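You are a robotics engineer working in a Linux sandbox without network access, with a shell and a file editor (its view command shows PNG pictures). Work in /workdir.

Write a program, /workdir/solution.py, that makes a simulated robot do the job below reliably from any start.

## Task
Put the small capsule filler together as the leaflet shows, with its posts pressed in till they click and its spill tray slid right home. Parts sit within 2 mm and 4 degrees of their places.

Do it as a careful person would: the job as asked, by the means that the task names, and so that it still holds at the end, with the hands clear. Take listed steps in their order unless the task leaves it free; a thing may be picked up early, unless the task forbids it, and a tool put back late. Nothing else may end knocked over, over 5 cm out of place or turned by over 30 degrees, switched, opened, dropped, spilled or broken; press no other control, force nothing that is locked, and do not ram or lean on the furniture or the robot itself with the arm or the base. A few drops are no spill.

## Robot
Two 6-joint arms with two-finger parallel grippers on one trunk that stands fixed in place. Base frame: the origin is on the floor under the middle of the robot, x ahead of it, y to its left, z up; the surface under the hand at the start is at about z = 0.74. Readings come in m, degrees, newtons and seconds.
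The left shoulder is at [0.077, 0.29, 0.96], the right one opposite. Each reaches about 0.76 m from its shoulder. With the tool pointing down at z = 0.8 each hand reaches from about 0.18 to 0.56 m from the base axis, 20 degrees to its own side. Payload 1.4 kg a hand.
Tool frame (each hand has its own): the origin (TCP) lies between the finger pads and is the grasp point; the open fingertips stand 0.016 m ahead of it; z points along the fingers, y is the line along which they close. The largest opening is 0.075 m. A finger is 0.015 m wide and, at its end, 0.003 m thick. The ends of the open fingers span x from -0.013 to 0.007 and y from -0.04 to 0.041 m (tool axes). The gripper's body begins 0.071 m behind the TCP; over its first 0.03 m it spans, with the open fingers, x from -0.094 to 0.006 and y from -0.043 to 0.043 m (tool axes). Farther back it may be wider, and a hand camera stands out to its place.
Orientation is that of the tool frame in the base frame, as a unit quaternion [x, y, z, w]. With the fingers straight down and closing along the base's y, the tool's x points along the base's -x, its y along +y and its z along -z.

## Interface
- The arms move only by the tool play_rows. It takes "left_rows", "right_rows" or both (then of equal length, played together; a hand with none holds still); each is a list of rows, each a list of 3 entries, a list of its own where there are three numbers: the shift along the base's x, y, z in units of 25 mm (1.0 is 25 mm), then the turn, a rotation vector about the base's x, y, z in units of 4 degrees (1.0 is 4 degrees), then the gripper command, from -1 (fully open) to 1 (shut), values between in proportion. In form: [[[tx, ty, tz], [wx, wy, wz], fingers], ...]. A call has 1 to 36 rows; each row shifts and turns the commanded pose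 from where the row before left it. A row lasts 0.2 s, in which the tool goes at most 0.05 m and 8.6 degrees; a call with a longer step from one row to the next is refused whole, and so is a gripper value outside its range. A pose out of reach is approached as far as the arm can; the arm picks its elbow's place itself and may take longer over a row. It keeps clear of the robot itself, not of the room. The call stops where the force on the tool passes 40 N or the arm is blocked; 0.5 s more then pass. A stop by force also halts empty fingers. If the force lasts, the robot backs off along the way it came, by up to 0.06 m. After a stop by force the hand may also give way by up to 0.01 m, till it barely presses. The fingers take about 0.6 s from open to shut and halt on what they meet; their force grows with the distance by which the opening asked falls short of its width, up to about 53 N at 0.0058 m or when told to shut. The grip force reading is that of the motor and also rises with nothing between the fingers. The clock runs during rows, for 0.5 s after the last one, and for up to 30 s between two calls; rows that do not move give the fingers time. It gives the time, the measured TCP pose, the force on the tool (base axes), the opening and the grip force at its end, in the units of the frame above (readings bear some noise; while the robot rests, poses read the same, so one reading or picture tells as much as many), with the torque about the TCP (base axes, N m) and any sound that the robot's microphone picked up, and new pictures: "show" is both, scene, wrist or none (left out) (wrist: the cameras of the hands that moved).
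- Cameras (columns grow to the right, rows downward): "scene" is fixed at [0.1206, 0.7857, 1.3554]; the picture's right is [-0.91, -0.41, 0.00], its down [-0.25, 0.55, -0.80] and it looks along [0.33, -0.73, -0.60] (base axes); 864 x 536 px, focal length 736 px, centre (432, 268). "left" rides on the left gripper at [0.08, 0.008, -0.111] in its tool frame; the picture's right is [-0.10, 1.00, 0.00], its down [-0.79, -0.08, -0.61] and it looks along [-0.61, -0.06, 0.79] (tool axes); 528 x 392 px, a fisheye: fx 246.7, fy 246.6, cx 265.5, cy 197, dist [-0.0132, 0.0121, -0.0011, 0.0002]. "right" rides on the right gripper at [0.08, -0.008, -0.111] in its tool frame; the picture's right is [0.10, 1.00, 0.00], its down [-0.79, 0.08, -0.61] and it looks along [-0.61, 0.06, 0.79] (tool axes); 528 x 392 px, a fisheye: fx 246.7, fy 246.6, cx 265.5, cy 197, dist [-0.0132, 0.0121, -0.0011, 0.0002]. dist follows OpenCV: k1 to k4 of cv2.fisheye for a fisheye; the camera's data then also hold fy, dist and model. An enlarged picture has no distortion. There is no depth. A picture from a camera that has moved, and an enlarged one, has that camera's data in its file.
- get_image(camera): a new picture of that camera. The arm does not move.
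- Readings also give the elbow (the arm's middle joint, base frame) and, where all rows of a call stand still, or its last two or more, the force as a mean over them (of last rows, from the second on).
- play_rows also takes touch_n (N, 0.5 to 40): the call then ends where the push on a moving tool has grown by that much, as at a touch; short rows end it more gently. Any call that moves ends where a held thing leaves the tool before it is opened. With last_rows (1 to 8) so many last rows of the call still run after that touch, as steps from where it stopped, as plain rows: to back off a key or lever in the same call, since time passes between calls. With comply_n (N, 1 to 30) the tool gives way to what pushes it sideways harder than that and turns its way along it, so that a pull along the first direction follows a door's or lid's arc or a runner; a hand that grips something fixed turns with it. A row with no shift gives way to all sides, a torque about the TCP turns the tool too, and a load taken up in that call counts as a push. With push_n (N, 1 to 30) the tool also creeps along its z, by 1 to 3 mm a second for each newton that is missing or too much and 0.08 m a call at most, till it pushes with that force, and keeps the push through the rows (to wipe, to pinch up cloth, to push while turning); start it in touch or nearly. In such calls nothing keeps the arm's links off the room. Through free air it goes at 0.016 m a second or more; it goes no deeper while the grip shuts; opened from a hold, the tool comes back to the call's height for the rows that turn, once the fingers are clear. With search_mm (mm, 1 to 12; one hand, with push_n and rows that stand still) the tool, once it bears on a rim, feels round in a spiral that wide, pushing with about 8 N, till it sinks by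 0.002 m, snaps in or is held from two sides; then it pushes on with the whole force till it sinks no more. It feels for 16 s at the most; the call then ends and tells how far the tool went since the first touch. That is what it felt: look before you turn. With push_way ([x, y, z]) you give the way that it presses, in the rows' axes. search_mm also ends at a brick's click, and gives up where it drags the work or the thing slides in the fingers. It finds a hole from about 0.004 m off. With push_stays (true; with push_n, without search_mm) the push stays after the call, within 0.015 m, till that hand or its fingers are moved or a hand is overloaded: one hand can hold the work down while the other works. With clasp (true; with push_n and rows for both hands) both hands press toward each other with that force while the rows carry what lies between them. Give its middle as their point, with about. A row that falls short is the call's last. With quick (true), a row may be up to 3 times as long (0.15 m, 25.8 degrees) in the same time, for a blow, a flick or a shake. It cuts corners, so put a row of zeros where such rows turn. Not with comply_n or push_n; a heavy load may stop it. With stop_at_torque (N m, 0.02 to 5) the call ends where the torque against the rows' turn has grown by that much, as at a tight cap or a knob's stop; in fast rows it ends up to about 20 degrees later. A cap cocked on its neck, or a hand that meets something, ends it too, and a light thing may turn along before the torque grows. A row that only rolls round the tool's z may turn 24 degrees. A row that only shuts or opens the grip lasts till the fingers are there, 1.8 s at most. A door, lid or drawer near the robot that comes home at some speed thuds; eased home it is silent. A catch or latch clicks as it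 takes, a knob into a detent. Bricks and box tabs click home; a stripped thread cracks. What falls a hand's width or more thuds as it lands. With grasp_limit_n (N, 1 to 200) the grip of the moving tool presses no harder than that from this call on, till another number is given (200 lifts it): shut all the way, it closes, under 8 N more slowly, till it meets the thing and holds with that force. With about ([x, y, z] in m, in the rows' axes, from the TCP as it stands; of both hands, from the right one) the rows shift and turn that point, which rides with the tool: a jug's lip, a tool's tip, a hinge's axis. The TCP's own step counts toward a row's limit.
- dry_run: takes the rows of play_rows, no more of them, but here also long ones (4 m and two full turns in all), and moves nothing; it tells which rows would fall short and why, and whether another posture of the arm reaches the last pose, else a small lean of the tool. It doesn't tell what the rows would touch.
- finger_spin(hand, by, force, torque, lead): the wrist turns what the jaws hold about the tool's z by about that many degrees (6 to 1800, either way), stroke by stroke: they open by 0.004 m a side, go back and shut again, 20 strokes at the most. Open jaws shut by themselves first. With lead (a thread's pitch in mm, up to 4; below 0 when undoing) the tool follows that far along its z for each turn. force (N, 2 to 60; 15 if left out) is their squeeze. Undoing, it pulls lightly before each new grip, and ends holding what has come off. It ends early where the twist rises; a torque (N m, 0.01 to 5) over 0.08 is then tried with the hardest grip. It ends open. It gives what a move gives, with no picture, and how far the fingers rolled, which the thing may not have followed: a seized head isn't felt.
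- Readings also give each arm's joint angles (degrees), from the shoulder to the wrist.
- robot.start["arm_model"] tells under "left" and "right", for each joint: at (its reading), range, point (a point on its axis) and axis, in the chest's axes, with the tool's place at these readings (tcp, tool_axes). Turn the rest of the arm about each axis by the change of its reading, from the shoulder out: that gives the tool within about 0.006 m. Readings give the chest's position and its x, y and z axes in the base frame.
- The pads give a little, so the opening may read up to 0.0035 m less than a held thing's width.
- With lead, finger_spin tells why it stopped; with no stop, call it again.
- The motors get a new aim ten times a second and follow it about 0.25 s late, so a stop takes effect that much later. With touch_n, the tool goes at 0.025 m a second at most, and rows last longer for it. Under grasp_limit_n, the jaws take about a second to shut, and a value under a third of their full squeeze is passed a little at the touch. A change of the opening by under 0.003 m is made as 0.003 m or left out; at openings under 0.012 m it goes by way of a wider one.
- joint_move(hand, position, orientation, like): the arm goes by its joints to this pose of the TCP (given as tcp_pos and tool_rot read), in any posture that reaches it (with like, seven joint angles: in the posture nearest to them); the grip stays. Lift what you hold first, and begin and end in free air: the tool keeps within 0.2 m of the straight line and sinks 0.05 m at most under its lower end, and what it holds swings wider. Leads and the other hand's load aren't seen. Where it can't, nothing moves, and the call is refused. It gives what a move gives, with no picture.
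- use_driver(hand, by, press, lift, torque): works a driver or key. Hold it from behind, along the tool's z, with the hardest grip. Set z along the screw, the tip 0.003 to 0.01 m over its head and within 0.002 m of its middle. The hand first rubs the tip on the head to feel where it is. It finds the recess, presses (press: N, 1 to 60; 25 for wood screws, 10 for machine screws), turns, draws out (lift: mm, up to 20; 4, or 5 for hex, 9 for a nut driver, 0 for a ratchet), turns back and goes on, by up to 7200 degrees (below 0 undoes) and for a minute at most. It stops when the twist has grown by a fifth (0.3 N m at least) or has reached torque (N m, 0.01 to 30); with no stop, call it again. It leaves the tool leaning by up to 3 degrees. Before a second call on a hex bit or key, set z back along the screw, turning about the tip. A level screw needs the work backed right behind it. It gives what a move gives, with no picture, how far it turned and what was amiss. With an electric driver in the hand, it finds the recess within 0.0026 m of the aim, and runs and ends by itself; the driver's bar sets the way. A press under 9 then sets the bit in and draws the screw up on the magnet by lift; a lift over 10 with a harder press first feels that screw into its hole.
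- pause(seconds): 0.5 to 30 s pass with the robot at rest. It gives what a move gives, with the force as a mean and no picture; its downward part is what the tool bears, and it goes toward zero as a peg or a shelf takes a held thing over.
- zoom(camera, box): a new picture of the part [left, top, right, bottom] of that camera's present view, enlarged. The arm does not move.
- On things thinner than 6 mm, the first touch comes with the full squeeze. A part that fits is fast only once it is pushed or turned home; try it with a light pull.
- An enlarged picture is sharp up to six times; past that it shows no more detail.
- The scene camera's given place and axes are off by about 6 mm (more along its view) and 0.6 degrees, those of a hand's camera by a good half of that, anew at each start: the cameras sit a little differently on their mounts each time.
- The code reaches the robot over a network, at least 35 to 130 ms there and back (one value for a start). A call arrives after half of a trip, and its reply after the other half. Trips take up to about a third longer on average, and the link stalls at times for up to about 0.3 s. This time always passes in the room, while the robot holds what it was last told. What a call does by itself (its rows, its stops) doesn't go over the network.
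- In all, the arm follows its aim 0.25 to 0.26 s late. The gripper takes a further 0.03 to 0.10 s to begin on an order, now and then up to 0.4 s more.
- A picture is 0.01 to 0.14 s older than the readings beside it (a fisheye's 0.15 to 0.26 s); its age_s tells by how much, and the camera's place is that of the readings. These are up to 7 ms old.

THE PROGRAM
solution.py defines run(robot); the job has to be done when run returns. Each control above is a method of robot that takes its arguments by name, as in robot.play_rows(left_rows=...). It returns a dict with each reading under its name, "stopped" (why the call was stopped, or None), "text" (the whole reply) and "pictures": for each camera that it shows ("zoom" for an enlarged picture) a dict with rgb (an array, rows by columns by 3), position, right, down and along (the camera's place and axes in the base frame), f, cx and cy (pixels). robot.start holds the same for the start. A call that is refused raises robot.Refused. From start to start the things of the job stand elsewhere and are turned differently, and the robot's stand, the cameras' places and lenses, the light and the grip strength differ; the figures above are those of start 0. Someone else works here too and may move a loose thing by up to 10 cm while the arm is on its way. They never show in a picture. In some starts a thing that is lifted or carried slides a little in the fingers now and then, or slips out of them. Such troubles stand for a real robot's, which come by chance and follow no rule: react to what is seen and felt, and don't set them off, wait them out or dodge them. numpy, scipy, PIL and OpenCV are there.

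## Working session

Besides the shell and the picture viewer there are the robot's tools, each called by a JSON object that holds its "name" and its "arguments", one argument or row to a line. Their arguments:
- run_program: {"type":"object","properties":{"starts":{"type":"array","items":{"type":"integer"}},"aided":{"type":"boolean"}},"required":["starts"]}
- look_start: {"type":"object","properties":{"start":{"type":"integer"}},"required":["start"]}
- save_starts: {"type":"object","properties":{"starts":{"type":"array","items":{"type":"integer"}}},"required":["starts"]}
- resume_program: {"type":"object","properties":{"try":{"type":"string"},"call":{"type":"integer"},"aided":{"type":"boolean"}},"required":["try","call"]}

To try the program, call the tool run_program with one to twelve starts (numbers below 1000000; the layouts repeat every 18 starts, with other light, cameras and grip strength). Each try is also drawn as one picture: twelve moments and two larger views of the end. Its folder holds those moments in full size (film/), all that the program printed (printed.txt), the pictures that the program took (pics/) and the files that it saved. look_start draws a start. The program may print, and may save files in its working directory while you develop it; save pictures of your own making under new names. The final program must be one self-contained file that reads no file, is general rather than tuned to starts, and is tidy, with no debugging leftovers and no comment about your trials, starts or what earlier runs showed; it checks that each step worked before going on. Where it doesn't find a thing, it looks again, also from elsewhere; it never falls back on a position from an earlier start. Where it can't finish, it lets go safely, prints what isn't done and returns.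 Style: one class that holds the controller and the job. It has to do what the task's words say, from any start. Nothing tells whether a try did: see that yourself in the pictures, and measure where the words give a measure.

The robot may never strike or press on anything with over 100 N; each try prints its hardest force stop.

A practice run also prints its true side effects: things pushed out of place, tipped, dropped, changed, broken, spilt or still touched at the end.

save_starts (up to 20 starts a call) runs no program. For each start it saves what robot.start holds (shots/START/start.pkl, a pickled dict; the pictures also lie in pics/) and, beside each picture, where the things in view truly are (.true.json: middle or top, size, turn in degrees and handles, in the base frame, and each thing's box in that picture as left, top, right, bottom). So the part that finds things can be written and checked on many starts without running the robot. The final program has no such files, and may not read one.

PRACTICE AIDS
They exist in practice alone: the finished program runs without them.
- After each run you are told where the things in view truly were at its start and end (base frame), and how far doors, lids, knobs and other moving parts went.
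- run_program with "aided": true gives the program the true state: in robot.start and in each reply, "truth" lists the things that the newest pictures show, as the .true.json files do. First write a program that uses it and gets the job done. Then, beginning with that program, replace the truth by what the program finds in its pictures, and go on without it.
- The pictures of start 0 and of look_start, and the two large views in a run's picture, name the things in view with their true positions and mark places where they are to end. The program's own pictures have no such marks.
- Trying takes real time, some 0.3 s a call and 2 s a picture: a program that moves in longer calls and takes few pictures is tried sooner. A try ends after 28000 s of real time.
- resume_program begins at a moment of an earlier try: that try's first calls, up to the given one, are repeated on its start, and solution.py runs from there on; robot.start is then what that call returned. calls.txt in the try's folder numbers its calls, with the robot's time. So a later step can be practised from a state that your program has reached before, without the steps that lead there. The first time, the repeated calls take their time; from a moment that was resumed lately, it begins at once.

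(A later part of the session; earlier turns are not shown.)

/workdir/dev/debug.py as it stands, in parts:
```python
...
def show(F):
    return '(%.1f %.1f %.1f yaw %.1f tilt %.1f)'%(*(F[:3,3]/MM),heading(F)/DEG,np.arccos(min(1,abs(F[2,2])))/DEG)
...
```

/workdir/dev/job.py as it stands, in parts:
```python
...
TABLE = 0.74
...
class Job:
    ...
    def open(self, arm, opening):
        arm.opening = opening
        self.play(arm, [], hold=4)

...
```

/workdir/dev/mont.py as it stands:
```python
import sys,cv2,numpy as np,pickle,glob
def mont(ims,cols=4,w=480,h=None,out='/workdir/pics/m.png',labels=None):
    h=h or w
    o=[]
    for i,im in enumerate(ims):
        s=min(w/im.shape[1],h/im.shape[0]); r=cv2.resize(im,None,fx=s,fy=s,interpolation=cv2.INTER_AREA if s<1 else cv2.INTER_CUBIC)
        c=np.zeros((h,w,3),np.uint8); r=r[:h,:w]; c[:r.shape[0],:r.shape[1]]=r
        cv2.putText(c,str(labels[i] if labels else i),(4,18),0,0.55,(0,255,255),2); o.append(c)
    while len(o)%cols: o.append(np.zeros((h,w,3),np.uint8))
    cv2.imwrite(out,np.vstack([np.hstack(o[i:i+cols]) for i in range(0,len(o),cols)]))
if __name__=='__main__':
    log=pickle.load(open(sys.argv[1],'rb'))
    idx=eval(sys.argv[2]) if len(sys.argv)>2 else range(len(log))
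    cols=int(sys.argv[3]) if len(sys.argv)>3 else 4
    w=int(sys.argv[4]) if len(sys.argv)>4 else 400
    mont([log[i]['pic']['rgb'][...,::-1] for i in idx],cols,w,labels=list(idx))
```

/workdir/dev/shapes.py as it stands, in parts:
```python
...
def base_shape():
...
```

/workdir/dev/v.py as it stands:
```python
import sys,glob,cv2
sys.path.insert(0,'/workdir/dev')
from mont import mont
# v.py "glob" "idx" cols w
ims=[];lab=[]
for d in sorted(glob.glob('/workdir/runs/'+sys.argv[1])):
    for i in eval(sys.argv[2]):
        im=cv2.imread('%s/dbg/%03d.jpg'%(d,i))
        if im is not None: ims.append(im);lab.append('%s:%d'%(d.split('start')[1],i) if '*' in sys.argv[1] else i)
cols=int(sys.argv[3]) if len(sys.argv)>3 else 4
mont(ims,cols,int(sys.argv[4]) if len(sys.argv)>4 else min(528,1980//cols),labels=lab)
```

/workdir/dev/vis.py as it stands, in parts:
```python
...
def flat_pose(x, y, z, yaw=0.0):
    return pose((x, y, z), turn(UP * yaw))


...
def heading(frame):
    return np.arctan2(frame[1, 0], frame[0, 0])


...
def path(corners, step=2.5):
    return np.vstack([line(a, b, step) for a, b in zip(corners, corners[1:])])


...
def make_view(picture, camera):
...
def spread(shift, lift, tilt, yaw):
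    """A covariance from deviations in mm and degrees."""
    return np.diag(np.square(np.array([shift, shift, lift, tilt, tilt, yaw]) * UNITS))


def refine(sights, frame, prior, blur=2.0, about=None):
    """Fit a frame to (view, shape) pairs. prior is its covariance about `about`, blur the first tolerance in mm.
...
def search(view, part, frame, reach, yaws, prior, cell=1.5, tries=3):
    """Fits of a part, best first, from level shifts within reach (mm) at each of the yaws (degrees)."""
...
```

```bash
cd /workdir; cut -c1-210 runs/014_start17/log.txt; grep -h "cal\|adjusted" runs/014_start{3,6,9}/log.txt | grep -B1 cal | cut -c1-220; python3 dev/v.py "014_start17" "range(16,38)" 5
```

```text
[6 5s] #1 fingers 0.85 (-2.5 0.6 6.6 yaw 0.0 tilt 0.5) 312
[6 5s] adjusted [0.74] [0. 0. 0. 0. 0. 0.] [ 2.06 -0.57 -6.88 -0.01  0.21  0.  ]
[10 8s] #2 fingers 0.78 (-6.3 2.1 3.7 yaw -0.1 tilt 0.6) 311
[10 9s] adjusted [0.74 0.71] [0. 0. 0. 0. 0. 0.] [ 5.71 -2.2  -4.1  -0.08  0.28  0.06]
[12 10s] #3 post tray 0.61 0.61 0.54 0.53 (480.4 331.4 747.3 yaw 86.9 tilt 4.7) 468
[12 10s] [([0.46, 0.325, 0.747], -90.0, 0)]
[15 12s] #4 plate tray 0.59 0.57 0.57 0.47 (507.6 -218.3 746.9 yaw 91.4 tilt 1.9) 407
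[15 12s] [([0.503, -0.228, 0.744], -90.0, 0)]
[18 16s] #5 base 0.47 0.47 0.47 0.47 0.26 (547.1 6.7 745.0 yaw 15.2 tilt 4.0) 571
[18 16s] [([0.528, 0.025, 0.751], 19.0, 0)]
[21 19s] #6 base 0.35 0.31 0.30 0.29 0.23 (525.4 32.9 747.2 yaw 20.5 tilt 2.1) 560
[23 20s] #7 base 0.41 0.40 0.36 0.25 0.23 (530.0 34.5 742.3 yaw 21.2 tilt 2.8) 567
[23 20s] adjusted [0.74 0.65 0.27] [ 0.04 -0.13  0.03  1.28  2.26 -1.18] [ 5.6  -2.17 -4.18 -0.06  0.33  0.05]
[25 22s] #8 base 0.42 0.42 0.42 0.28 0.25 (525.8 20.8 747.0 yaw 20.4 tilt 2.7) 562
[25 22s] adjusted [0.74 0.93 8.33 3.  ] [ 0.11  0.43  0.31 -0.64  1.94  1.52] [ 5.87 -2.36 -3.89 -0.16  0.18  0.06]
[27 23s] #9 base 0.62 0.62 0.51 0.33 0.31 (532.3 27.4 743.6 yaw 18.4 tilt 1.8) 501
[27 23s] adjusted [0.74 1.1  9.76 3.2  5.69] [-0.01  0.58  0.16  0.09  2.23  2.51] [ 6.   -2.37 -3.77 -0.2   0.11  0.1 ]
[29 24s] #10 base 0.64 0.64 0.61 0.42 0.41 (530.2 24.7 742.6 yaw 17.1 tilt 1.1) 502
[29 25s] adjusted [ 0.74  1.08 12.23  6.37  1.61  2.19] [-0.02  0.64  0.18  0.77  2.25  3.09] [ 6.   -2.34 -3.78 -0.19  0.12  0.11]
[29 25s] cal (526.4 22.9 740.0 yaw 16.5 tilt 0.0)
[32 28s] #11 base 0.37 0.36 0.35 0.34 0.28 (535.3 10.3 742.7 yaw 15.1 tilt 2.2) 570
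[32 28s] adjusted [ 0.79  1.04 12.28  6.13  1.75  2.25  0.42] [0.67 0.04 0.23 0.91 1.95 0.51] [ 2.11 -0.71 -6.86 -0.07  0.19  0.  ]
[34 30s] #12 base 0.42 0.40 0.40 0.37 0.35 (525.2 12.7 746.8 yaw 17.1 tilt 2.2) 551
[34 30s] adjusted [ 0.99  1.07 11.95  7.45  1.35  2.16 10.8   3.65] [-0.8   0.28  0.38  0.95  0.09  0.68] [ 2.09 -0.12 -6.8   0.19  0.19  0.05]
[36 32s] #13 base 0.47 0.47 0.46 0.37 0.36 (536.0 26.1 740.6 yaw 18.2 tilt 4.0) 521
[36 32s] adjusted [ 3.34  1.07 11.87  8.5   1.14  2.08 13.38  3.26  6.96] [-1.16  0.14  0.48  2.43 -0.76  2.06] [ 3.81 -0.04 -5.25  0.28 -0.73 -0.02]
[38 34s] #14 base 0.55 0.55 0.55 0.48 0.31 (523.5 24.2 741.1 yaw 19.9 tilt 2.1) 542
[38 34s] adjusted [ 3.5   1.07 11.91  8.64  1.08  2.03 15.69  3.06  6.07  4.44] [-1.43  0.15  0.5   2.85 -1.08  2.05] [ 3.71  0.31 -5.25  0.48 -0.69 -0.07]
[40 35s] #15 base 0.55 0.55 0.55 0.48 0.32 (521.7 26.3 741.6 yaw 20.0 tilt 1.5) 541
[40 35s] adjusted [ 3.27  1.09 11.95  8.57  1.06  2.   17.66  4.65  6.29  2.46  3.18] [-1.65  0.2   0.49  3.17 -1.36  1.91] [ 3.45  0.52 -5.48  0.6  -0.54 -0.09]
[40 35s] cal (520.4 28.3 740.0 yaw 20.0 tilt 0.0)
[42 37s] #16 post tray 0.64 0.58 0.47 0.47 (447.1 332.8 737.7 yaw 91.2 tilt 1.0) 540
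[44 39s] #17 spill tray 0.70 0.70 0.57 0.57 (365.1 308.0 745.5 yaw -60.6 tilt 0.6) 531
[44 39s] [([0.367, 0.293, 0.753], -62.0, 0)]
[46 40s] #18 spacer 0.29 0.27 0.26 0.24 0.10 (316.2 318.7 744.0 yaw -0.0 tilt 0.3) 85
[46 40s] 0.1449887752532959
[46 40s] #19 lying spacer 0.68 0.18 0.16 0.13 0.07 (339.2 276.9 748.5 yaw 118.7 tilt 89.9) 85
[46 40s] 0.1678175926208496
[46 40s] #20 racked post 0.29 0.19 0.18 0.17 0.16 (316.7 205.1 743.3 yaw 0.0 tilt 1.6) 159
[46 40s] 0.12186717987060547
[48 42s] #21 spacer 0.72 0.71 0.54 0.38 0.31 (595.2 204.3 743.3 yaw 0.0 tilt 0.1) 85
[48 42s] 0.16495108604431152
[48 42s] #22 lying spacer 0.62 0.54 0.54 0.54 0.53 (598.9 210.3 749.6 yaw 78.1 tilt 89.8) 86
[48 42s] 0.1965169906616211
[48 42s] #23 racked post 0.65 0.52 0.45 0.26 0.21 (533.3 307.4 743.6 yaw 0.0 tilt 0.5) 159
[48 42s] 0.1329638957977295
[50 43s] #24 spacer 0.86 0.43 0.40 0.35 0.35 (438.0 440.0 743.7 yaw -0.0 tilt 0.9) 84
[50 43s] 0.14972758293151855
[50 43s] #25 lying spacer 0.56 0.34 0.33 0.24 0.24 (502.2 504.5 747.9 yaw -91.9 tilt 89.8) 86
[50 43s] 0.1851367950439453
[50 44s] #26 racked post 0.54 0.49 0.37 0.28 0.27 (531.6 420.8 743.6 yaw 0.0 tilt 0.9) 160
[50 44s] 0.14957761764526367
[52 45s] #27 spacer 0.83 0.82 0.50 0.27 0.24 (436.1 441.6 743.7 yaw 0.0 tilt 0.6) 85
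[52 45s] 0.1318986415863037
[52 45s] #28 lying spacer 0.61 0.53 0.40 0.35 0.21 (437.5 449.3 748.5 yaw -73.3 tilt 90.0) 85
[52 45s] 0.172682523727417
[52 45s] #29 racked post 0.24 0.24 0.19 0.19 0.18 (439.3 440.9 743.0 yaw -0.0 tilt 0.3) 159
[52 45s] 0.1550586223602295
[52 45s] [([0.608, 0.192, 0.749], 9.0, 0), ([0.539, 0.175, 0.746], 63.0, 90), ([0.453, 0.43, 0.753], 16.0, 0), ([0.518, 0.484, 0.746], -3.0, 90)]
[52 45s] [([0.545, 0.409, 0.777], -90.0, 0), ([0.545, 0.353, 0.777], -90.0, 0), ([0.545, 0.297, 0.777], -90.0, 0), ([0.545, 0.241, 0.777], -90.0, 0)]
[54 47s] #30 racked post 0.55 0.55 0.35 0.21 (533.3 246.7 743.7 yaw -0.0 tilt 0.6) 160
[56 48s] #31 racked post 0.57 0.57 0.36 0.32 (532.2 306.2 745.2 yaw 0.0 tilt 0.9) 158
[58 49s] #32 racked post 0.56 0.56 0.40 0.35 (531.4 363.2 745.2 yaw -0.0 tilt 1.0) 160
[60 50s] #33 racked post 0.56 0.56 0.35 0.34 (532.9 420.7 745.6 yaw 0.0 tilt 1.0) 158
[63 52s] #34 blue plate 0.67 0.67 0.59 0.50 (496.3 -188.2 741.4 yaw 91.1 tilt 0.5) 213
[63 52s] [([0.503, -0.192, 0.748], -90.0, 0)]
[65 53s] #35 yellow plate 0.88 0.88 0.72 0.67 (578.9 -186.8 739.9 yaw 91.0 tilt 0.6) 214
[65 53s] [([0.585, -0.192, 0.748], -90.0, 0)]
[67 54s] #36 red plate 0.73 0.73 0.58 0.53 (414.6 -191.8 743.0 yaw 90.9 tilt 1.6) 212
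[67 54s] [([0.421, -0.192, 0.75], -90.0, 0)]
[69 55s] #37 tamper 0.74 0.74 0.74 0.74 (497.7 -312.1 741.2 yaw 1.0 tilt 0.6) 236
[69 55s] [([0.502, -0.316, 0.761], 0.0, 0)]
[29 26s] adjusted [1.3  1.87 4.11 2.34 3.14 1.54 1.3 ] [0.   0.5  0.19 1.53 0.35 2.28] [-0.63 -2.3   1.11  0.3  -0.25 -0.03]
[29 26s] cal (444.9 100.5 740.0 yaw -52.5 tilt 0.0)
--
[40 37s] adjusted [ 1.54  1.85  4.39  2.34  2.99  1.61  1.39 15.91  1.6   3.16  2.04  1.46] [-1.16  0.33  0.93  3.23 -0.37 -0.78] [-1.22 -2.16 -0.17  0.27  0.34  0.04]
[40 37s] cal (436.2 108.1 740.0 yaw -51.0 tilt 0.0)
--
[29 25s] adjusted [0.73 0.71 3.02 3.12 1.26 0.75 1.75] [ 0.   -0.57  1.15 -2.92  1.2   2.52] [-5.34  7.05  4.44 -0.3   0.51 -0.16]
[29 25s] cal (445.1 -150.5 740.0 yaw -65.1 tilt 0.0)
--
[40 35s] adjusted [2.35 0.8  3.06 3.36 1.12 0.72 1.52 7.08 3.54 5.15 1.29 2.14] [-1.49  1.05 -0.05  0.74 -0.12  5.51] [-0.72 -2.97  0.45  0.55 -0.6  -0.01]
[40 35s] cal (443.7 -149.4 740.0 yaw -64.6 tilt 0.0)
--
[27 25s] adjusted [  1.38   0.68 791.77   0.49] [ 0.09  1.17  1.16  7.72 -2.09  0.53] [-0.65  0.22 -1.54 -0.12  0.41  0.1 ]
[29 26s] cal (422.9 -70.9 740.0 yaw -55.1 tilt 0.0)
--
[40 36s] adjusted [  2.32   0.52 791.55   1.71  36.31   3.47   1.26   1.31] [ 2.02  0.46  0.5   1.44  0.93 -3.14] [ 1.36  5.81 -1.78 -0.04  0.11 -0.02]
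[40 36s] cal (440.3 -95.1 740.0 yaw -55.3 tilt 0.0)
```

View /workdir/pics/m.png

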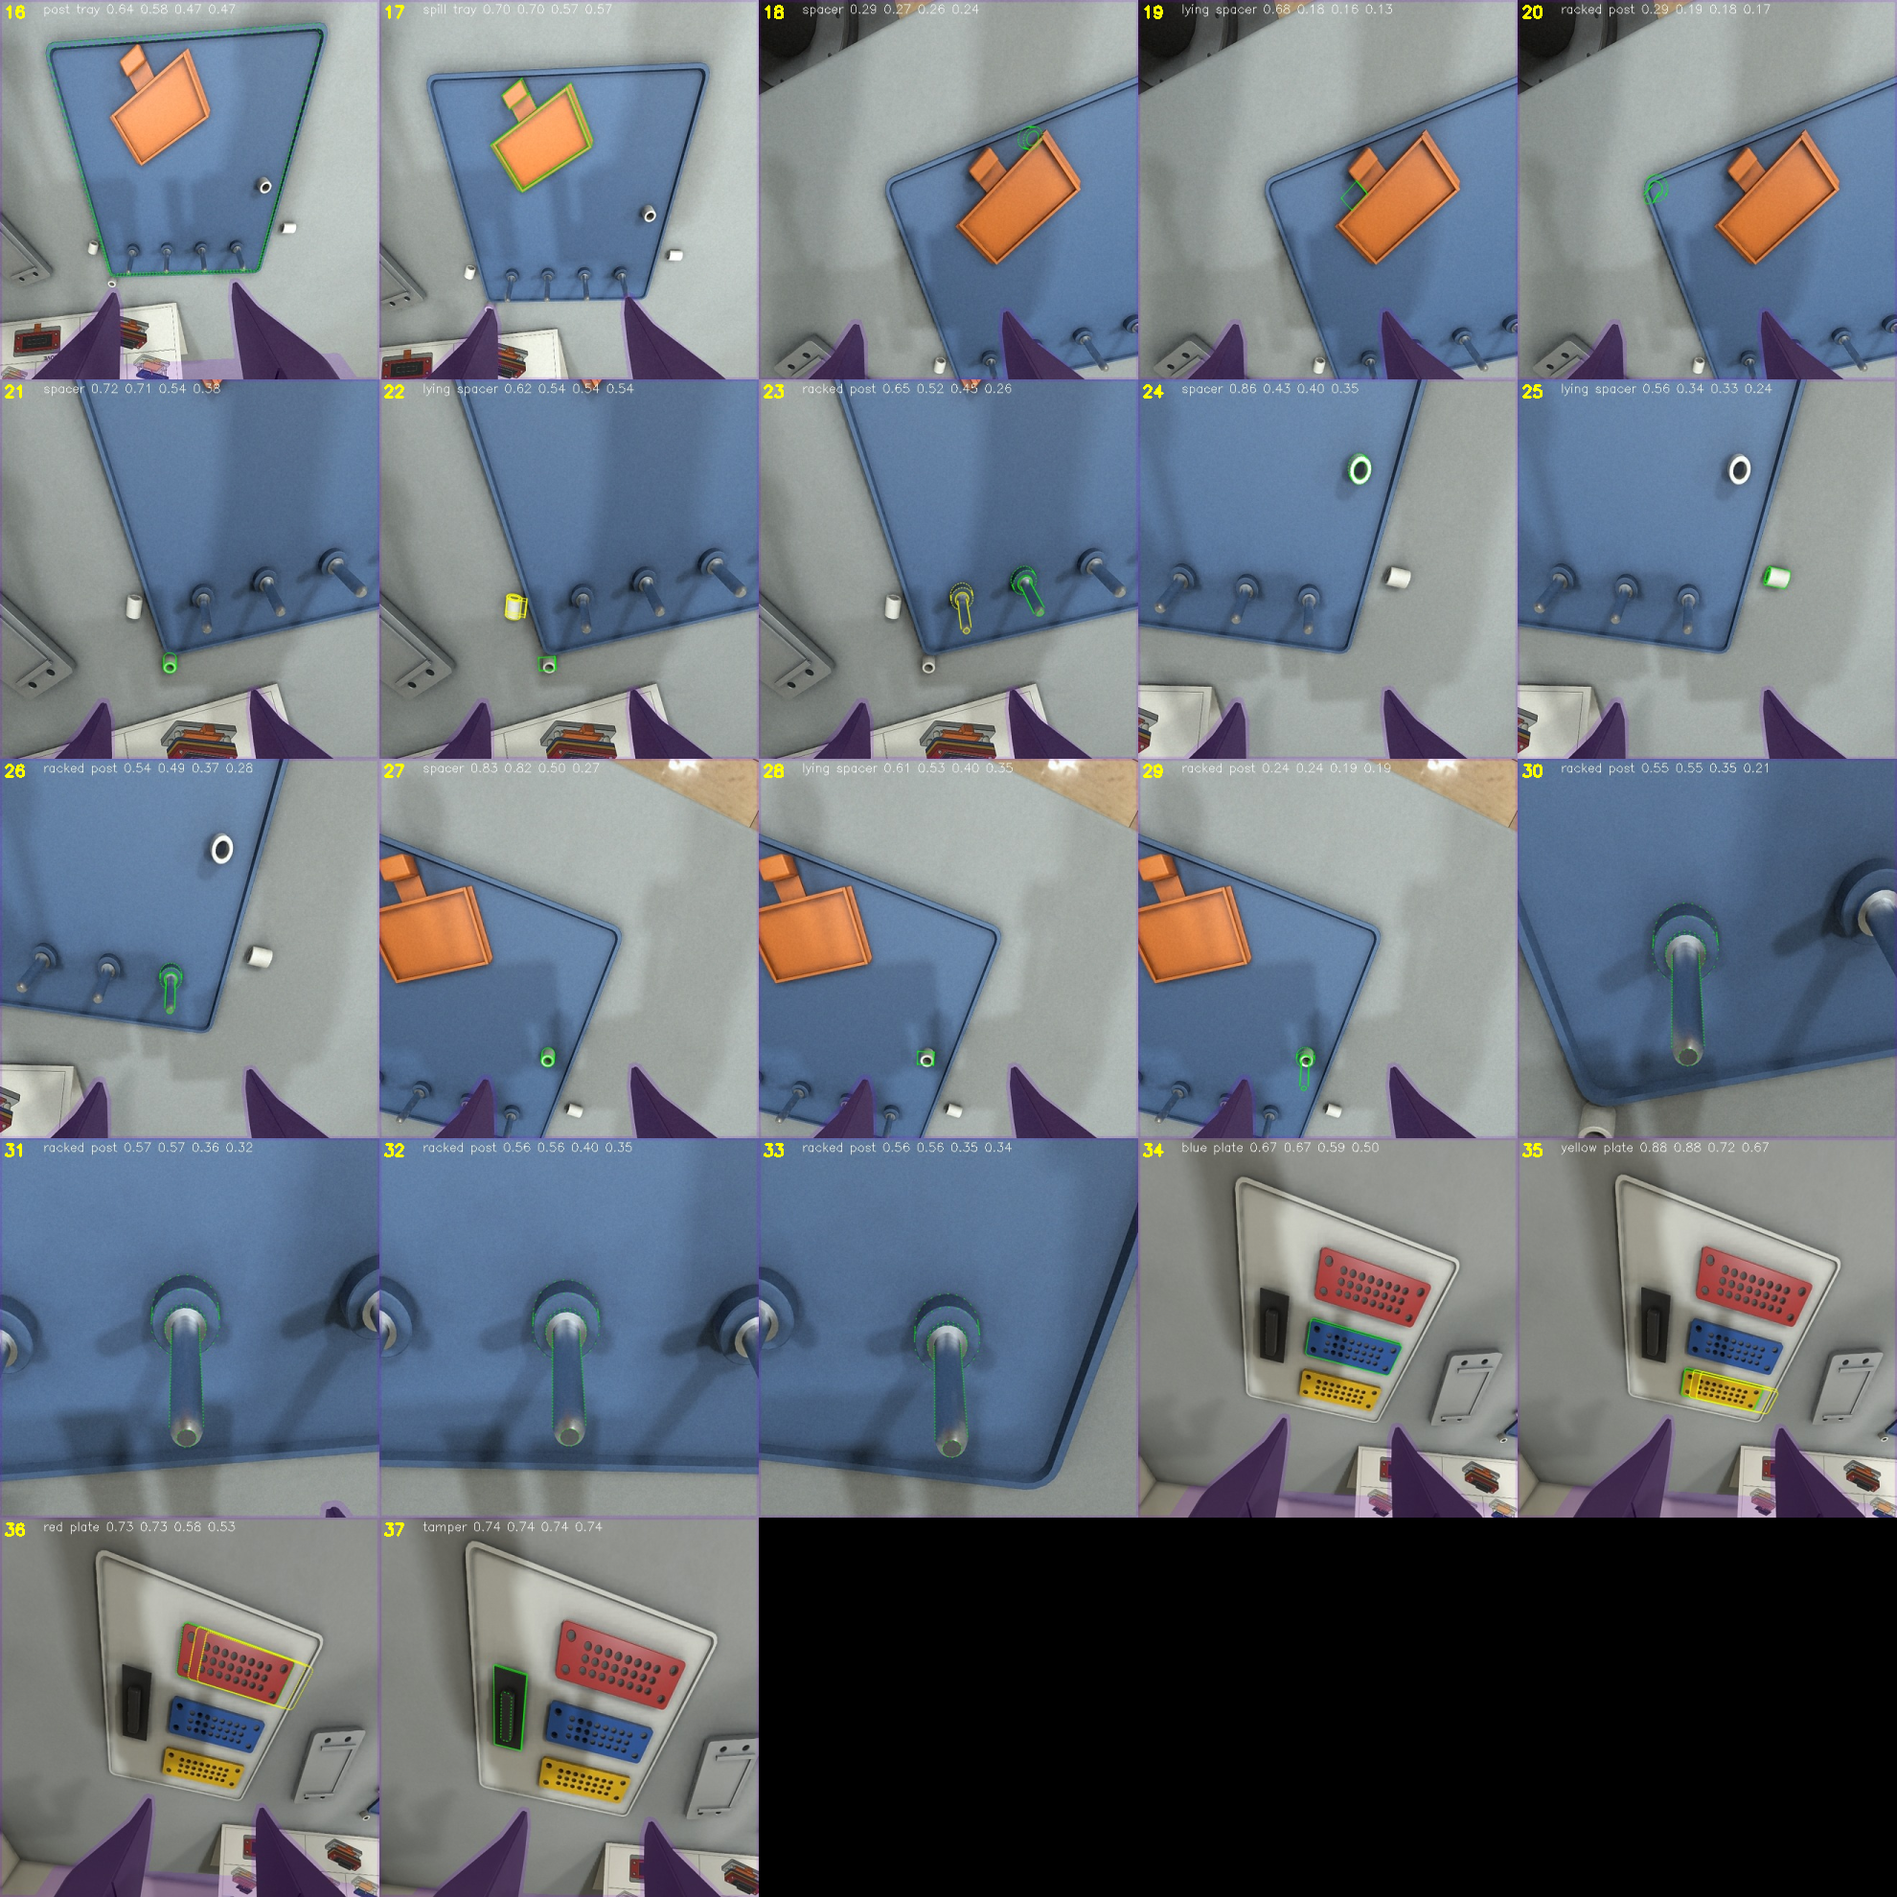

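```bash
cd /workdir; python3 dev/v.py "014_start[19]*" "range(5,15)" 5; grep base runs/014_start9/log.txt
```

```text
[18 16s] #5 base 0.56 0.56 0.54 0.53 0.46 (459.0 -97.7 742.7 yaw -50.4 tilt 2.3) 567
[21 19s] #6 base 0.13 0.12 0.11 0.09 0.08 (434.0 -109.9 737.1 yaw -54.7 tilt 6.6) 531
[23 20s] #7 base 0.24 0.23 0.22 0.16 0.15 (480.1 -72.2 744.6 yaw 126.1 tilt 5.4) 520
[25 23s] #8 base 0.37 0.33 0.33 0.31 0.29 (480.0 -71.2 742.0 yaw 125.0 tilt 5.7) 461
[27 25s] #9 base 0.56 0.56 0.35 0.34 0.29 (449.2 -49.7 746.0 yaw -54.0 tilt 6.2) 532
[29 26s] #10 base 0.32 0.27 0.26 0.24 0.24 (449.5 -52.1 745.4 yaw -54.1 tilt 3.9) 481
[32 29s] #11 base 0.28 0.26 0.26 0.25 0.20 (439.2 -72.6 746.2 yaw -51.4 tilt 4.2) 509
[34 31s] #12 base 0.37 0.36 0.33 0.27 0.23 (446.7 -76.9 742.2 yaw -50.7 tilt 3.1) 544
[36 33s] #13 base 0.47 0.47 0.46 0.36 0.32 (441.7 -92.0 744.5 yaw -53.2 tilt 1.8) 569
[38 35s] #14 base 0.55 0.55 0.55 0.55 0.42 (431.9 -97.3 743.0 yaw -48.7 tilt 2.3) 504
[40 36s] #15 base 0.56 0.56 0.56 0.39 0.37 (437.8 -96.2 740.7 yaw -54.3 tilt 0.5) 501
```

View /workdir/pics/m.png

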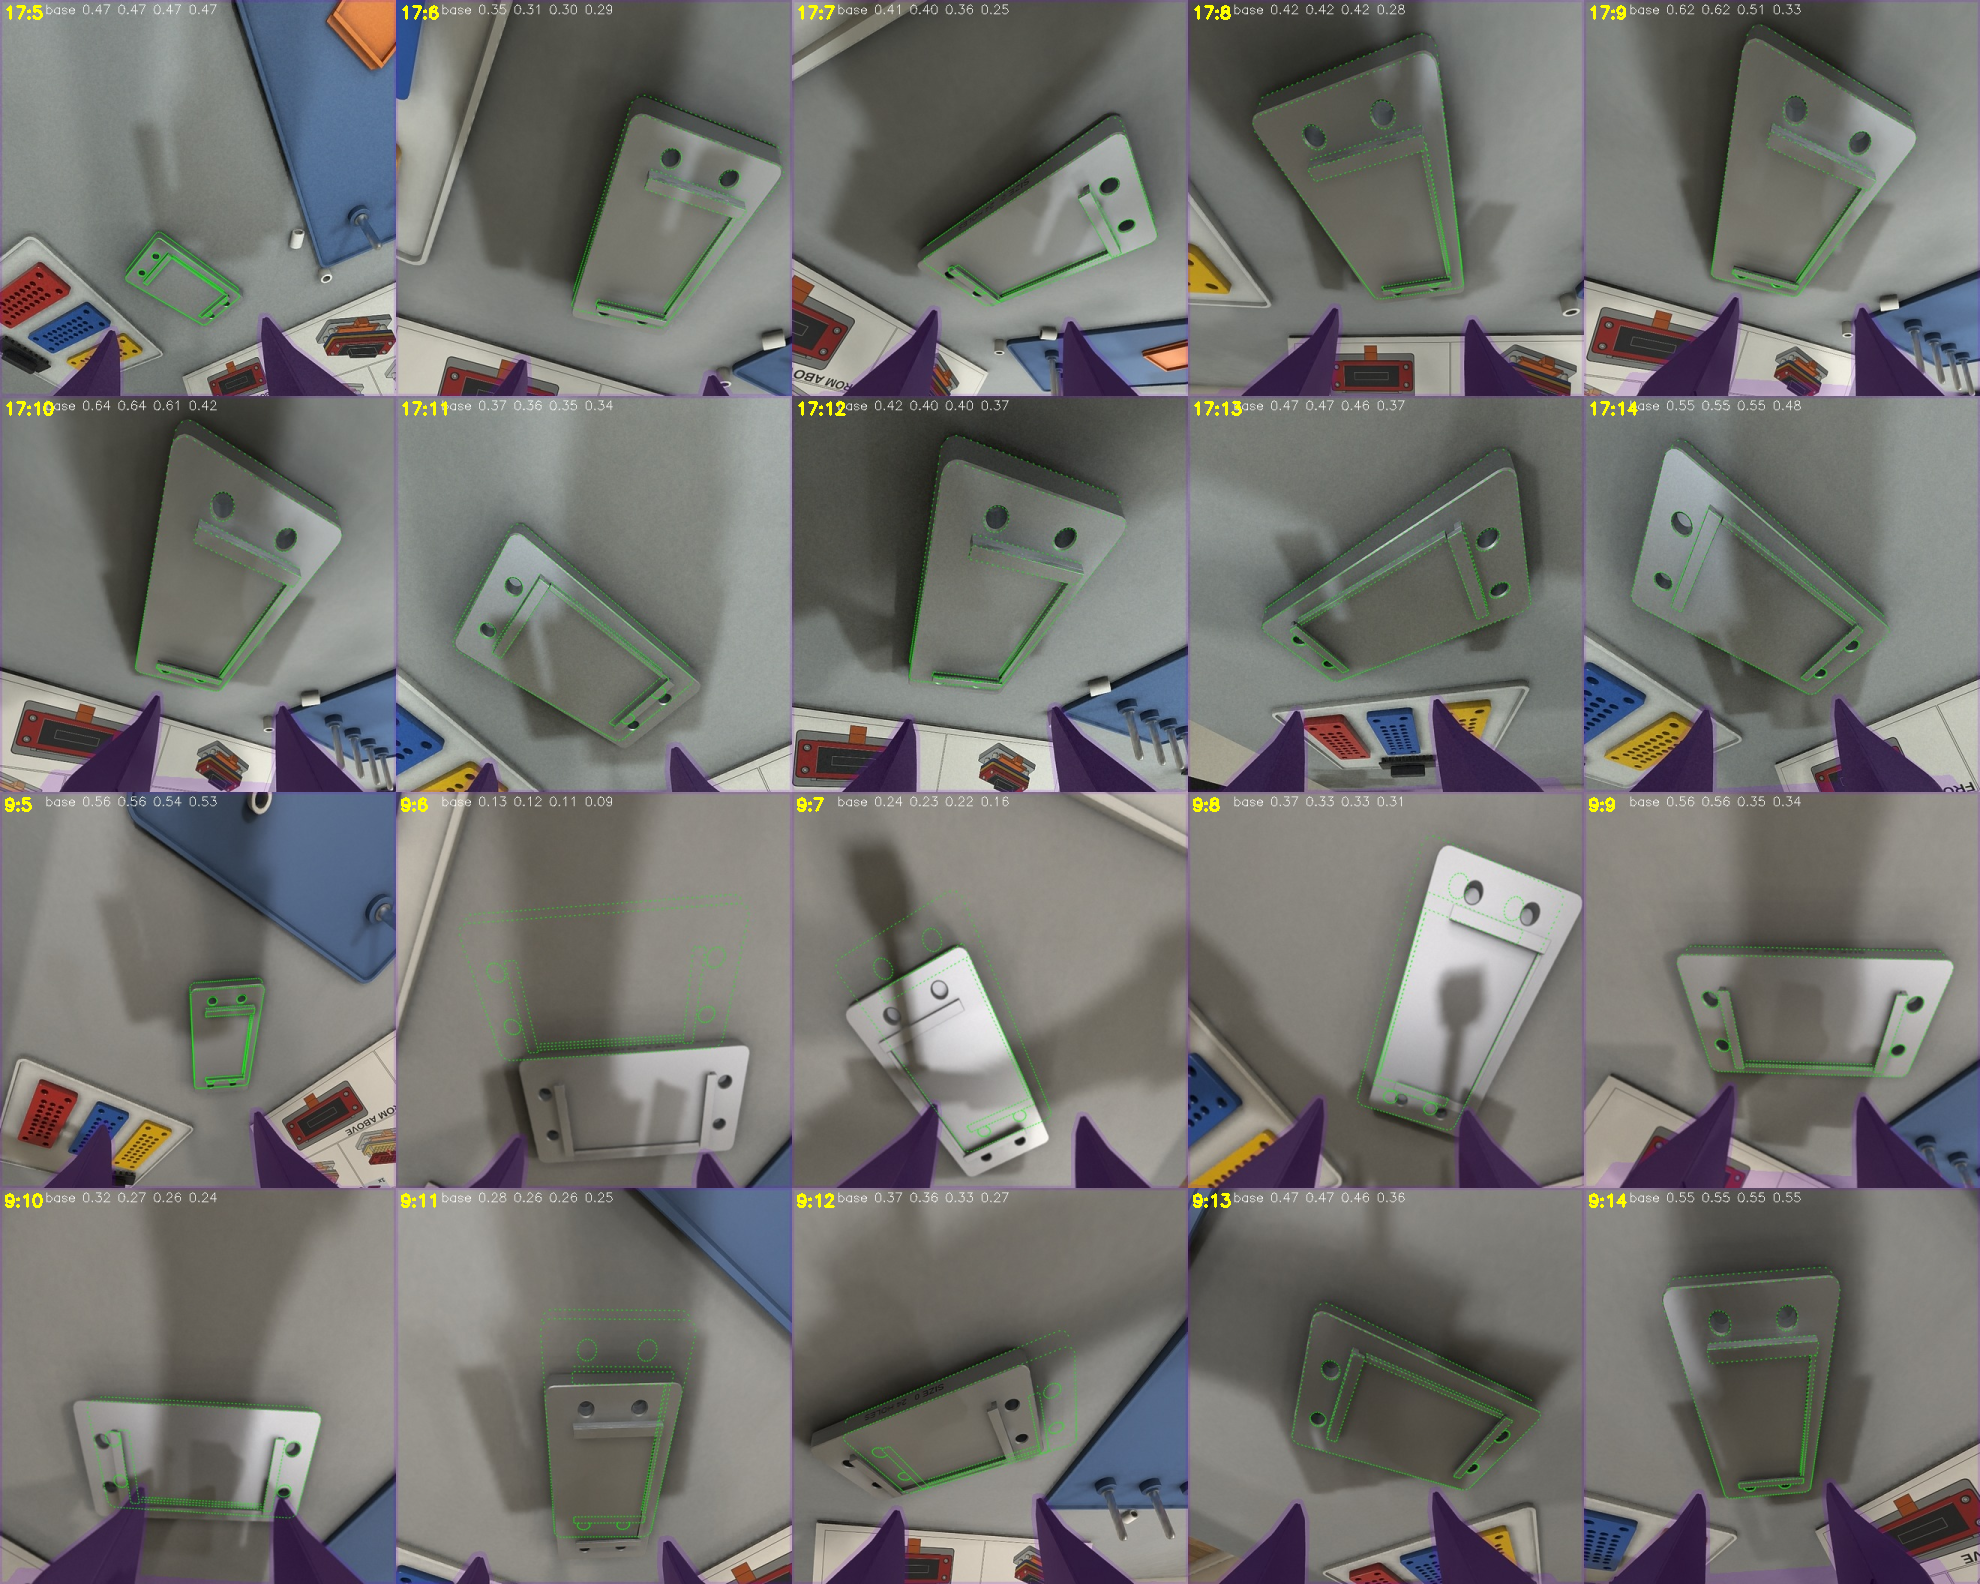

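```bash
cd /workdir; cat > dev/off.py <<'E'
import sys; sys.path.insert(0,'/workdir/dev')
from debug import *
import glob
from mont import mont
def load(p):
    d=pickle.load(open(p,'rb'))
    v=make_view(dict(rgb=d['rgb'],f=d['f'],cx=d['centre'][0]+.5,cy=d['centre'][1]+.5),d['camera'])
    v.clear=np.unpackbits(d['clear'])[:v.clear.size].reshape(v.clear.shape)
    return d,v
class Fake:
    def __init__(s,n): s.start=pickle.load(open(f'/workdir/shots/{n}/start.pkl','rb'))
E
cat > dev/t1.py <<'E'
from off import *
B=base_shape()
for p in sorted(glob.glob('/workdir/runs/014_start*/dbg/*.pkl'))+sorted(glob.glob('/workdir/runs/013_start*/dbg/*.pkl')):
    d,v=load(p)
    if d['name']!='base' or int(p[-7:-4]) not in (6,7,8,11,12,13): continue
    F=flat_pose(*d['frame'][:2,3],TABLE,heading(d['frame'])); pr=spread(10,8,3,4)
    yaws=(-6,-3,0,3,6,174,177,180,183,186)
    t=time.time(); f=search(v,B,F,60,yaws,pr,2,6); t=time.time()-t
    out=[f[0].score]
    for blur in (2,4,6):
        best=f[0]
        for g in f[:3]:
            h=refine([(v,B)],g.frame,pr,blur); h=refine([(v,B)],h.frame,pr,2)
            if h.score>best.score: best=h
        out.append(best.score)
    print(p[14:],np.array(out),show(f[0].frame),show(best.frame),'%.2f'%t)
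E
cd dev; python3 t1.py
```

```text
014_start17/dbg/006.pkl [0.43 0.43 0.43 0.43] (526.8 34.7 745.4 yaw 21.1 tilt 2.0) (526.8 34.7 745.4 yaw 21.1 tilt 2.0) 0.24
014_start17/dbg/007.pkl [0.46 0.46 0.46 0.46] (530.3 34.1 743.2 yaw 21.0 tilt 3.2) (530.3 34.1 743.2 yaw 21.0 tilt 3.2) 0.19
014_start17/dbg/008.pkl [0.42 0.42 0.55 0.55] (525.8 20.8 746.9 yaw 20.4 tilt 2.7) (526.0 21.3 749.4 yaw 20.5 tilt 1.5) 0.17
014_start17/dbg/011.pkl [0.36 0.36 0.56 0.56] (536.4 9.9 741.3 yaw -164.6 tilt 3.1) (536.8 12.7 746.9 yaw 16.9 tilt 4.9) 0.17
014_start17/dbg/012.pkl [0.41 0.41 0.41 0.41] (524.8 13.7 747.1 yaw 18.2 tilt 3.2) (524.6 13.6 747.2 yaw 18.2 tilt 3.1) 0.18
014_start17/dbg/013.pkl [0.47 0.47 0.47 0.47] (536.0 26.1 740.6 yaw 18.2 tilt 4.0) (536.0 26.1 740.6 yaw 18.2 tilt 4.0) 0.18
014_start3/dbg/006.pkl [0.61 0.61 0.61 0.61] (450.5 110.3 746.7 yaw -50.1 tilt 1.2) (450.5 110.3 746.7 yaw -50.1 tilt 1.2) 0.16
014_start3/dbg/007.pkl [0.58 0.58 0.58 0.58] (451.7 108.1 741.4 yaw -50.7 tilt 1.8) (451.7 108.1 741.4 yaw -50.7 tilt 1.8) 0.22
014_start3/dbg/008.pkl [0.54 0.54 0.54 0.54] (444.5 104.0 741.4 yaw -52.3 tilt 1.0) (444.5 104.0 741.5 yaw -52.3 tilt 1.0) 0.18
014_start3/dbg/011.pkl [0.38 0.38 0.58 0.58] (456.2 88.1 743.0 yaw -51.8 tilt 1.5) (458.0 85.9 745.2 yaw -51.8 tilt 4.4) 0.17
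014_start3/dbg/012.pkl [0.58 0.58 0.58 0.58] (456.9 94.4 739.6 yaw -53.6 tilt 4.5) (456.9 94.4 739.6 yaw -53.6 tilt 4.5) 0.16
014_start3/dbg/013.pkl [0.61 0.61 0.61 0.61] (444.8 96.0 743.4 yaw -52.4 tilt 2.9) (444.8 96.0 743.4 yaw -52.4 tilt 2.9) 0.16
014_start6/dbg/006.pkl [0.6 0.6 0.6 0.6] (430.2 -152.9 743.9 yaw -62.3 tilt 3.1) (430.2 -152.9 743.9 yaw -62.3 tilt 3.1) 0.16
014_start6/dbg/007.pkl [0.63 0.63 0.63 0.63] (453.5 -143.1 738.1 yaw -62.0 tilt 2.1) (453.5 -143.1 738.1 yaw -62.0 tilt 2.2) 0.15
014_start6/dbg/008.pkl [0.65 0.65 0.65 0.65] (453.0 -150.7 739.9 yaw -66.0 tilt 0.8) (453.0 -150.7 739.9 yaw -66.0 tilt 0.9) 0.18
014_start6/dbg/011.pkl [0.49 0.49 0.49 0.49] (440.9 -158.7 748.6 yaw -69.9 tilt 4.4) (440.9 -158.7 748.6 yaw -69.9 tilt 4.4) 0.16
014_start6/dbg/012.pkl [0.51 0.51 0.51 0.51] (445.0 -157.1 739.7 yaw -66.0 tilt 1.6) (445.0 -157.1 739.7 yaw -66.0 tilt 1.6) 0.25
014_start6/dbg/013.pkl [0.48 0.52 0.54 0.48] (453.2 -153.7 739.5 yaw -66.0 tilt 1.0) (453.7 -153.3 740.4 yaw -65.9 tilt 1.6) 0.29
014_start9/dbg/006.pkl [0.33 0.41 0.54 0.54] (490.9 -45.0 738.1 yaw -53.3 tilt 10.6) (486.7 -53.7 753.8 yaw -55.3 tilt 10.0) 0.26
014_start9/dbg/007.pkl [0.58 0.6  0.6  0.6 ] (475.0 -49.7 750.5 yaw -54.3 tilt 9.0) (475.4 -49.4 750.0 yaw -54.2 tilt 10.3) 0.24
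014_start9/dbg/008.pkl [0.51 0.62 0.62 0.62] (487.6 -65.8 744.1 yaw -55.0 tilt 8.1) (488.2 -65.4 743.7 yaw -55.2 tilt 10.4) 0.26
014_start9/dbg/011.pkl [0.52 0.52 0.52 0.52] (457.3 -94.6 745.8 yaw -50.4 tilt 1.2) (457.3 -94.6 745.8 yaw -50.4 tilt 1.2) 0.26
014_start9/dbg/012.pkl [0.48 0.48 0.48 0.48] (463.4 -94.7 741.8 yaw -49.3 tilt 1.6) (463.4 -94.7 741.8 yaw -49.3 tilt 1.7) 0.21
014_start9/dbg/013.pkl [0.47 0.47 0.47 0.47] (441.7 -92.0 744.5 yaw -53.2 tilt 1.8) (441.7 -92.0 744.5 yaw -53.2 tilt 1.8) 0.29
013_start17/dbg/006.pkl [0.37 0.37 0.59 0.59] (541.9 6.3 739.2 yaw 15.7 tilt 6.0) (539.8 11.5 748.6 yaw 16.8 tilt 4.8) 0.31
013_start17/dbg/007.pkl [0.43 0.44 0.44 0.44] (529.5 11.7 746.3 yaw 17.5 tilt 0.8) (530.2 11.9 745.8 yaw 17.5 tilt 1.4) 0.28
013_start17/dbg/008.pkl [0.47 0.47 0.47 0.47] (538.8 15.0 739.7 yaw 17.5 tilt 4.4) (538.8 15.0 739.7 yaw 17.5 tilt 4.4) 0.29
013_start17/dbg/011.pkl [0.47 0.47 0.47 0.47] (524.6 35.0 745.8 yaw 20.7 tilt 3.9) (524.5 35.0 745.9 yaw 20.8 tilt 4.0) 0.27
013_start17/dbg/012.pkl [0.43 0.62 0.62 0.62] (539.7 39.5 736.7 yaw 22.3 tilt 2.6) (541.0 38.2 739.6 yaw 21.4 tilt 5.1) 0.27
013_start17/dbg/013.pkl [0.47 0.47 0.47 0.47] (528.8 40.1 747.4 yaw 17.1 tilt 1.1) (528.8 40.1 747.4 yaw 17.1 tilt 1.1) 0.27
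013_start3/dbg/006.pkl [0.39 0.54 0.55 0.55] (458.3 89.0 740.8 yaw -51.6 tilt 0.6) (459.3 88.5 744.7 yaw -51.4 tilt 4.5) 0.26
013_start3/dbg/007.pkl [0.62 0.62 0.62 0.62] (442.2 103.2 735.8 yaw -51.8 tilt 1.0) (442.2 103.2 735.8 yaw -51.8 tilt 1.0) 0.28
013_start3/dbg/008.pkl [0.62 0.62 0.62 0.62] (437.7 98.8 742.7 yaw -51.7 tilt 1.8) (437.7 98.8 742.7 yaw -51.7 tilt 1.8) 0.26
013_start3/dbg/011.pkl [0.61 0.61 0.61 0.61] (451.3 112.1 747.1 yaw -50.2 tilt 1.8) (451.3 112.1 747.1 yaw -50.2 tilt 1.8) 0.26
013_start3/dbg/012.pkl [0.6 0.6 0.6 0.6] (449.0 105.6 741.0 yaw -50.8 tilt 1.2) (449.0 105.6 741.0 yaw -50.8 tilt 1.2) 0.28
013_start3/dbg/013.pkl [0.54 0.54 0.54 0.54] (443.6 101.3 741.3 yaw -51.9 tilt 0.7) (443.6 101.3 741.3 yaw -51.9 tilt 0.7) 0.26
013_start6/dbg/006.pkl [0.4  0.41 0.41 0.41] (447.4 -161.7 749.3 yaw -69.8 tilt 5.3) (447.4 -161.6 749.4 yaw -69.8 tilt 5.3) 0.18
013_start6/dbg/007.pkl [0.52 0.52 0.52 0.52] (440.9 -159.0 741.0 yaw -68.3 tilt 2.9) (440.9 -159.0 741.0 yaw -68.3 tilt 2.9) 0.19
013_start6/dbg/008.pkl [0.5  0.53 0.53 0.53] (433.1 -168.2 741.5 yaw -68.6 tilt 2.2) (433.5 -168.4 742.7 yaw -68.6 tilt 2.7) 0.25
013_start6/dbg/011.pkl [0.6 0.6 0.6 0.6] (428.0 -149.2 746.7 yaw -61.1 tilt 2.9) (428.0 -149.2 746.7 yaw -61.0 tilt 3.0) 0.16
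013_start6/dbg/012.pkl [0.65 0.68 0.68 0.68] (435.6 -148.0 738.3 yaw -60.7 tilt 4.0) (435.7 -147.9 738.2 yaw -60.7 tilt 3.8) 0.14
013_start6/dbg/013.pkl [0.65 0.65 0.65 0.65] (440.3 -147.1 739.1 yaw -65.1 tilt 1.0) (440.3 -147.1 739.1 yaw -65.1 tilt 1.0) 0.20
```

```bash
cd /workdir; python3 - <<'E'
import cv2,glob
import numpy as np
fs=sorted(glob.glob('runs/014_start17/film/*'))
print(fs)
ims=[cv2.imread(f) for f in fs[2:11:2][:4]]
print(ims[0].shape)
cv2.imwrite('pics/m.png',np.vstack([np.hstack(ims[:2]),np.hstack(ims[2:4])]))
E
```

```text
['runs/014_start17/film/00_0s.png', 'runs/014_start17/film/01_12s.png', 'runs/014_start17/film/02_17s.png', 'runs/014_start17/film/03_28s.png', 'runs/014_start17/film/04_45s.png', 'runs/014_start17/film/05_56s.png', 'runs/014_start17/film/06_74s.png', 'runs/014_start17/film/07_80s.png', 'runs/014_start17/film/08_93s.png', 'runs/014_start17/film/09_105s.png', 'runs/014_start17/film/10_114s.png', 'runs/014_start17/film/11_122s.png']
(400, 640, 3)
```

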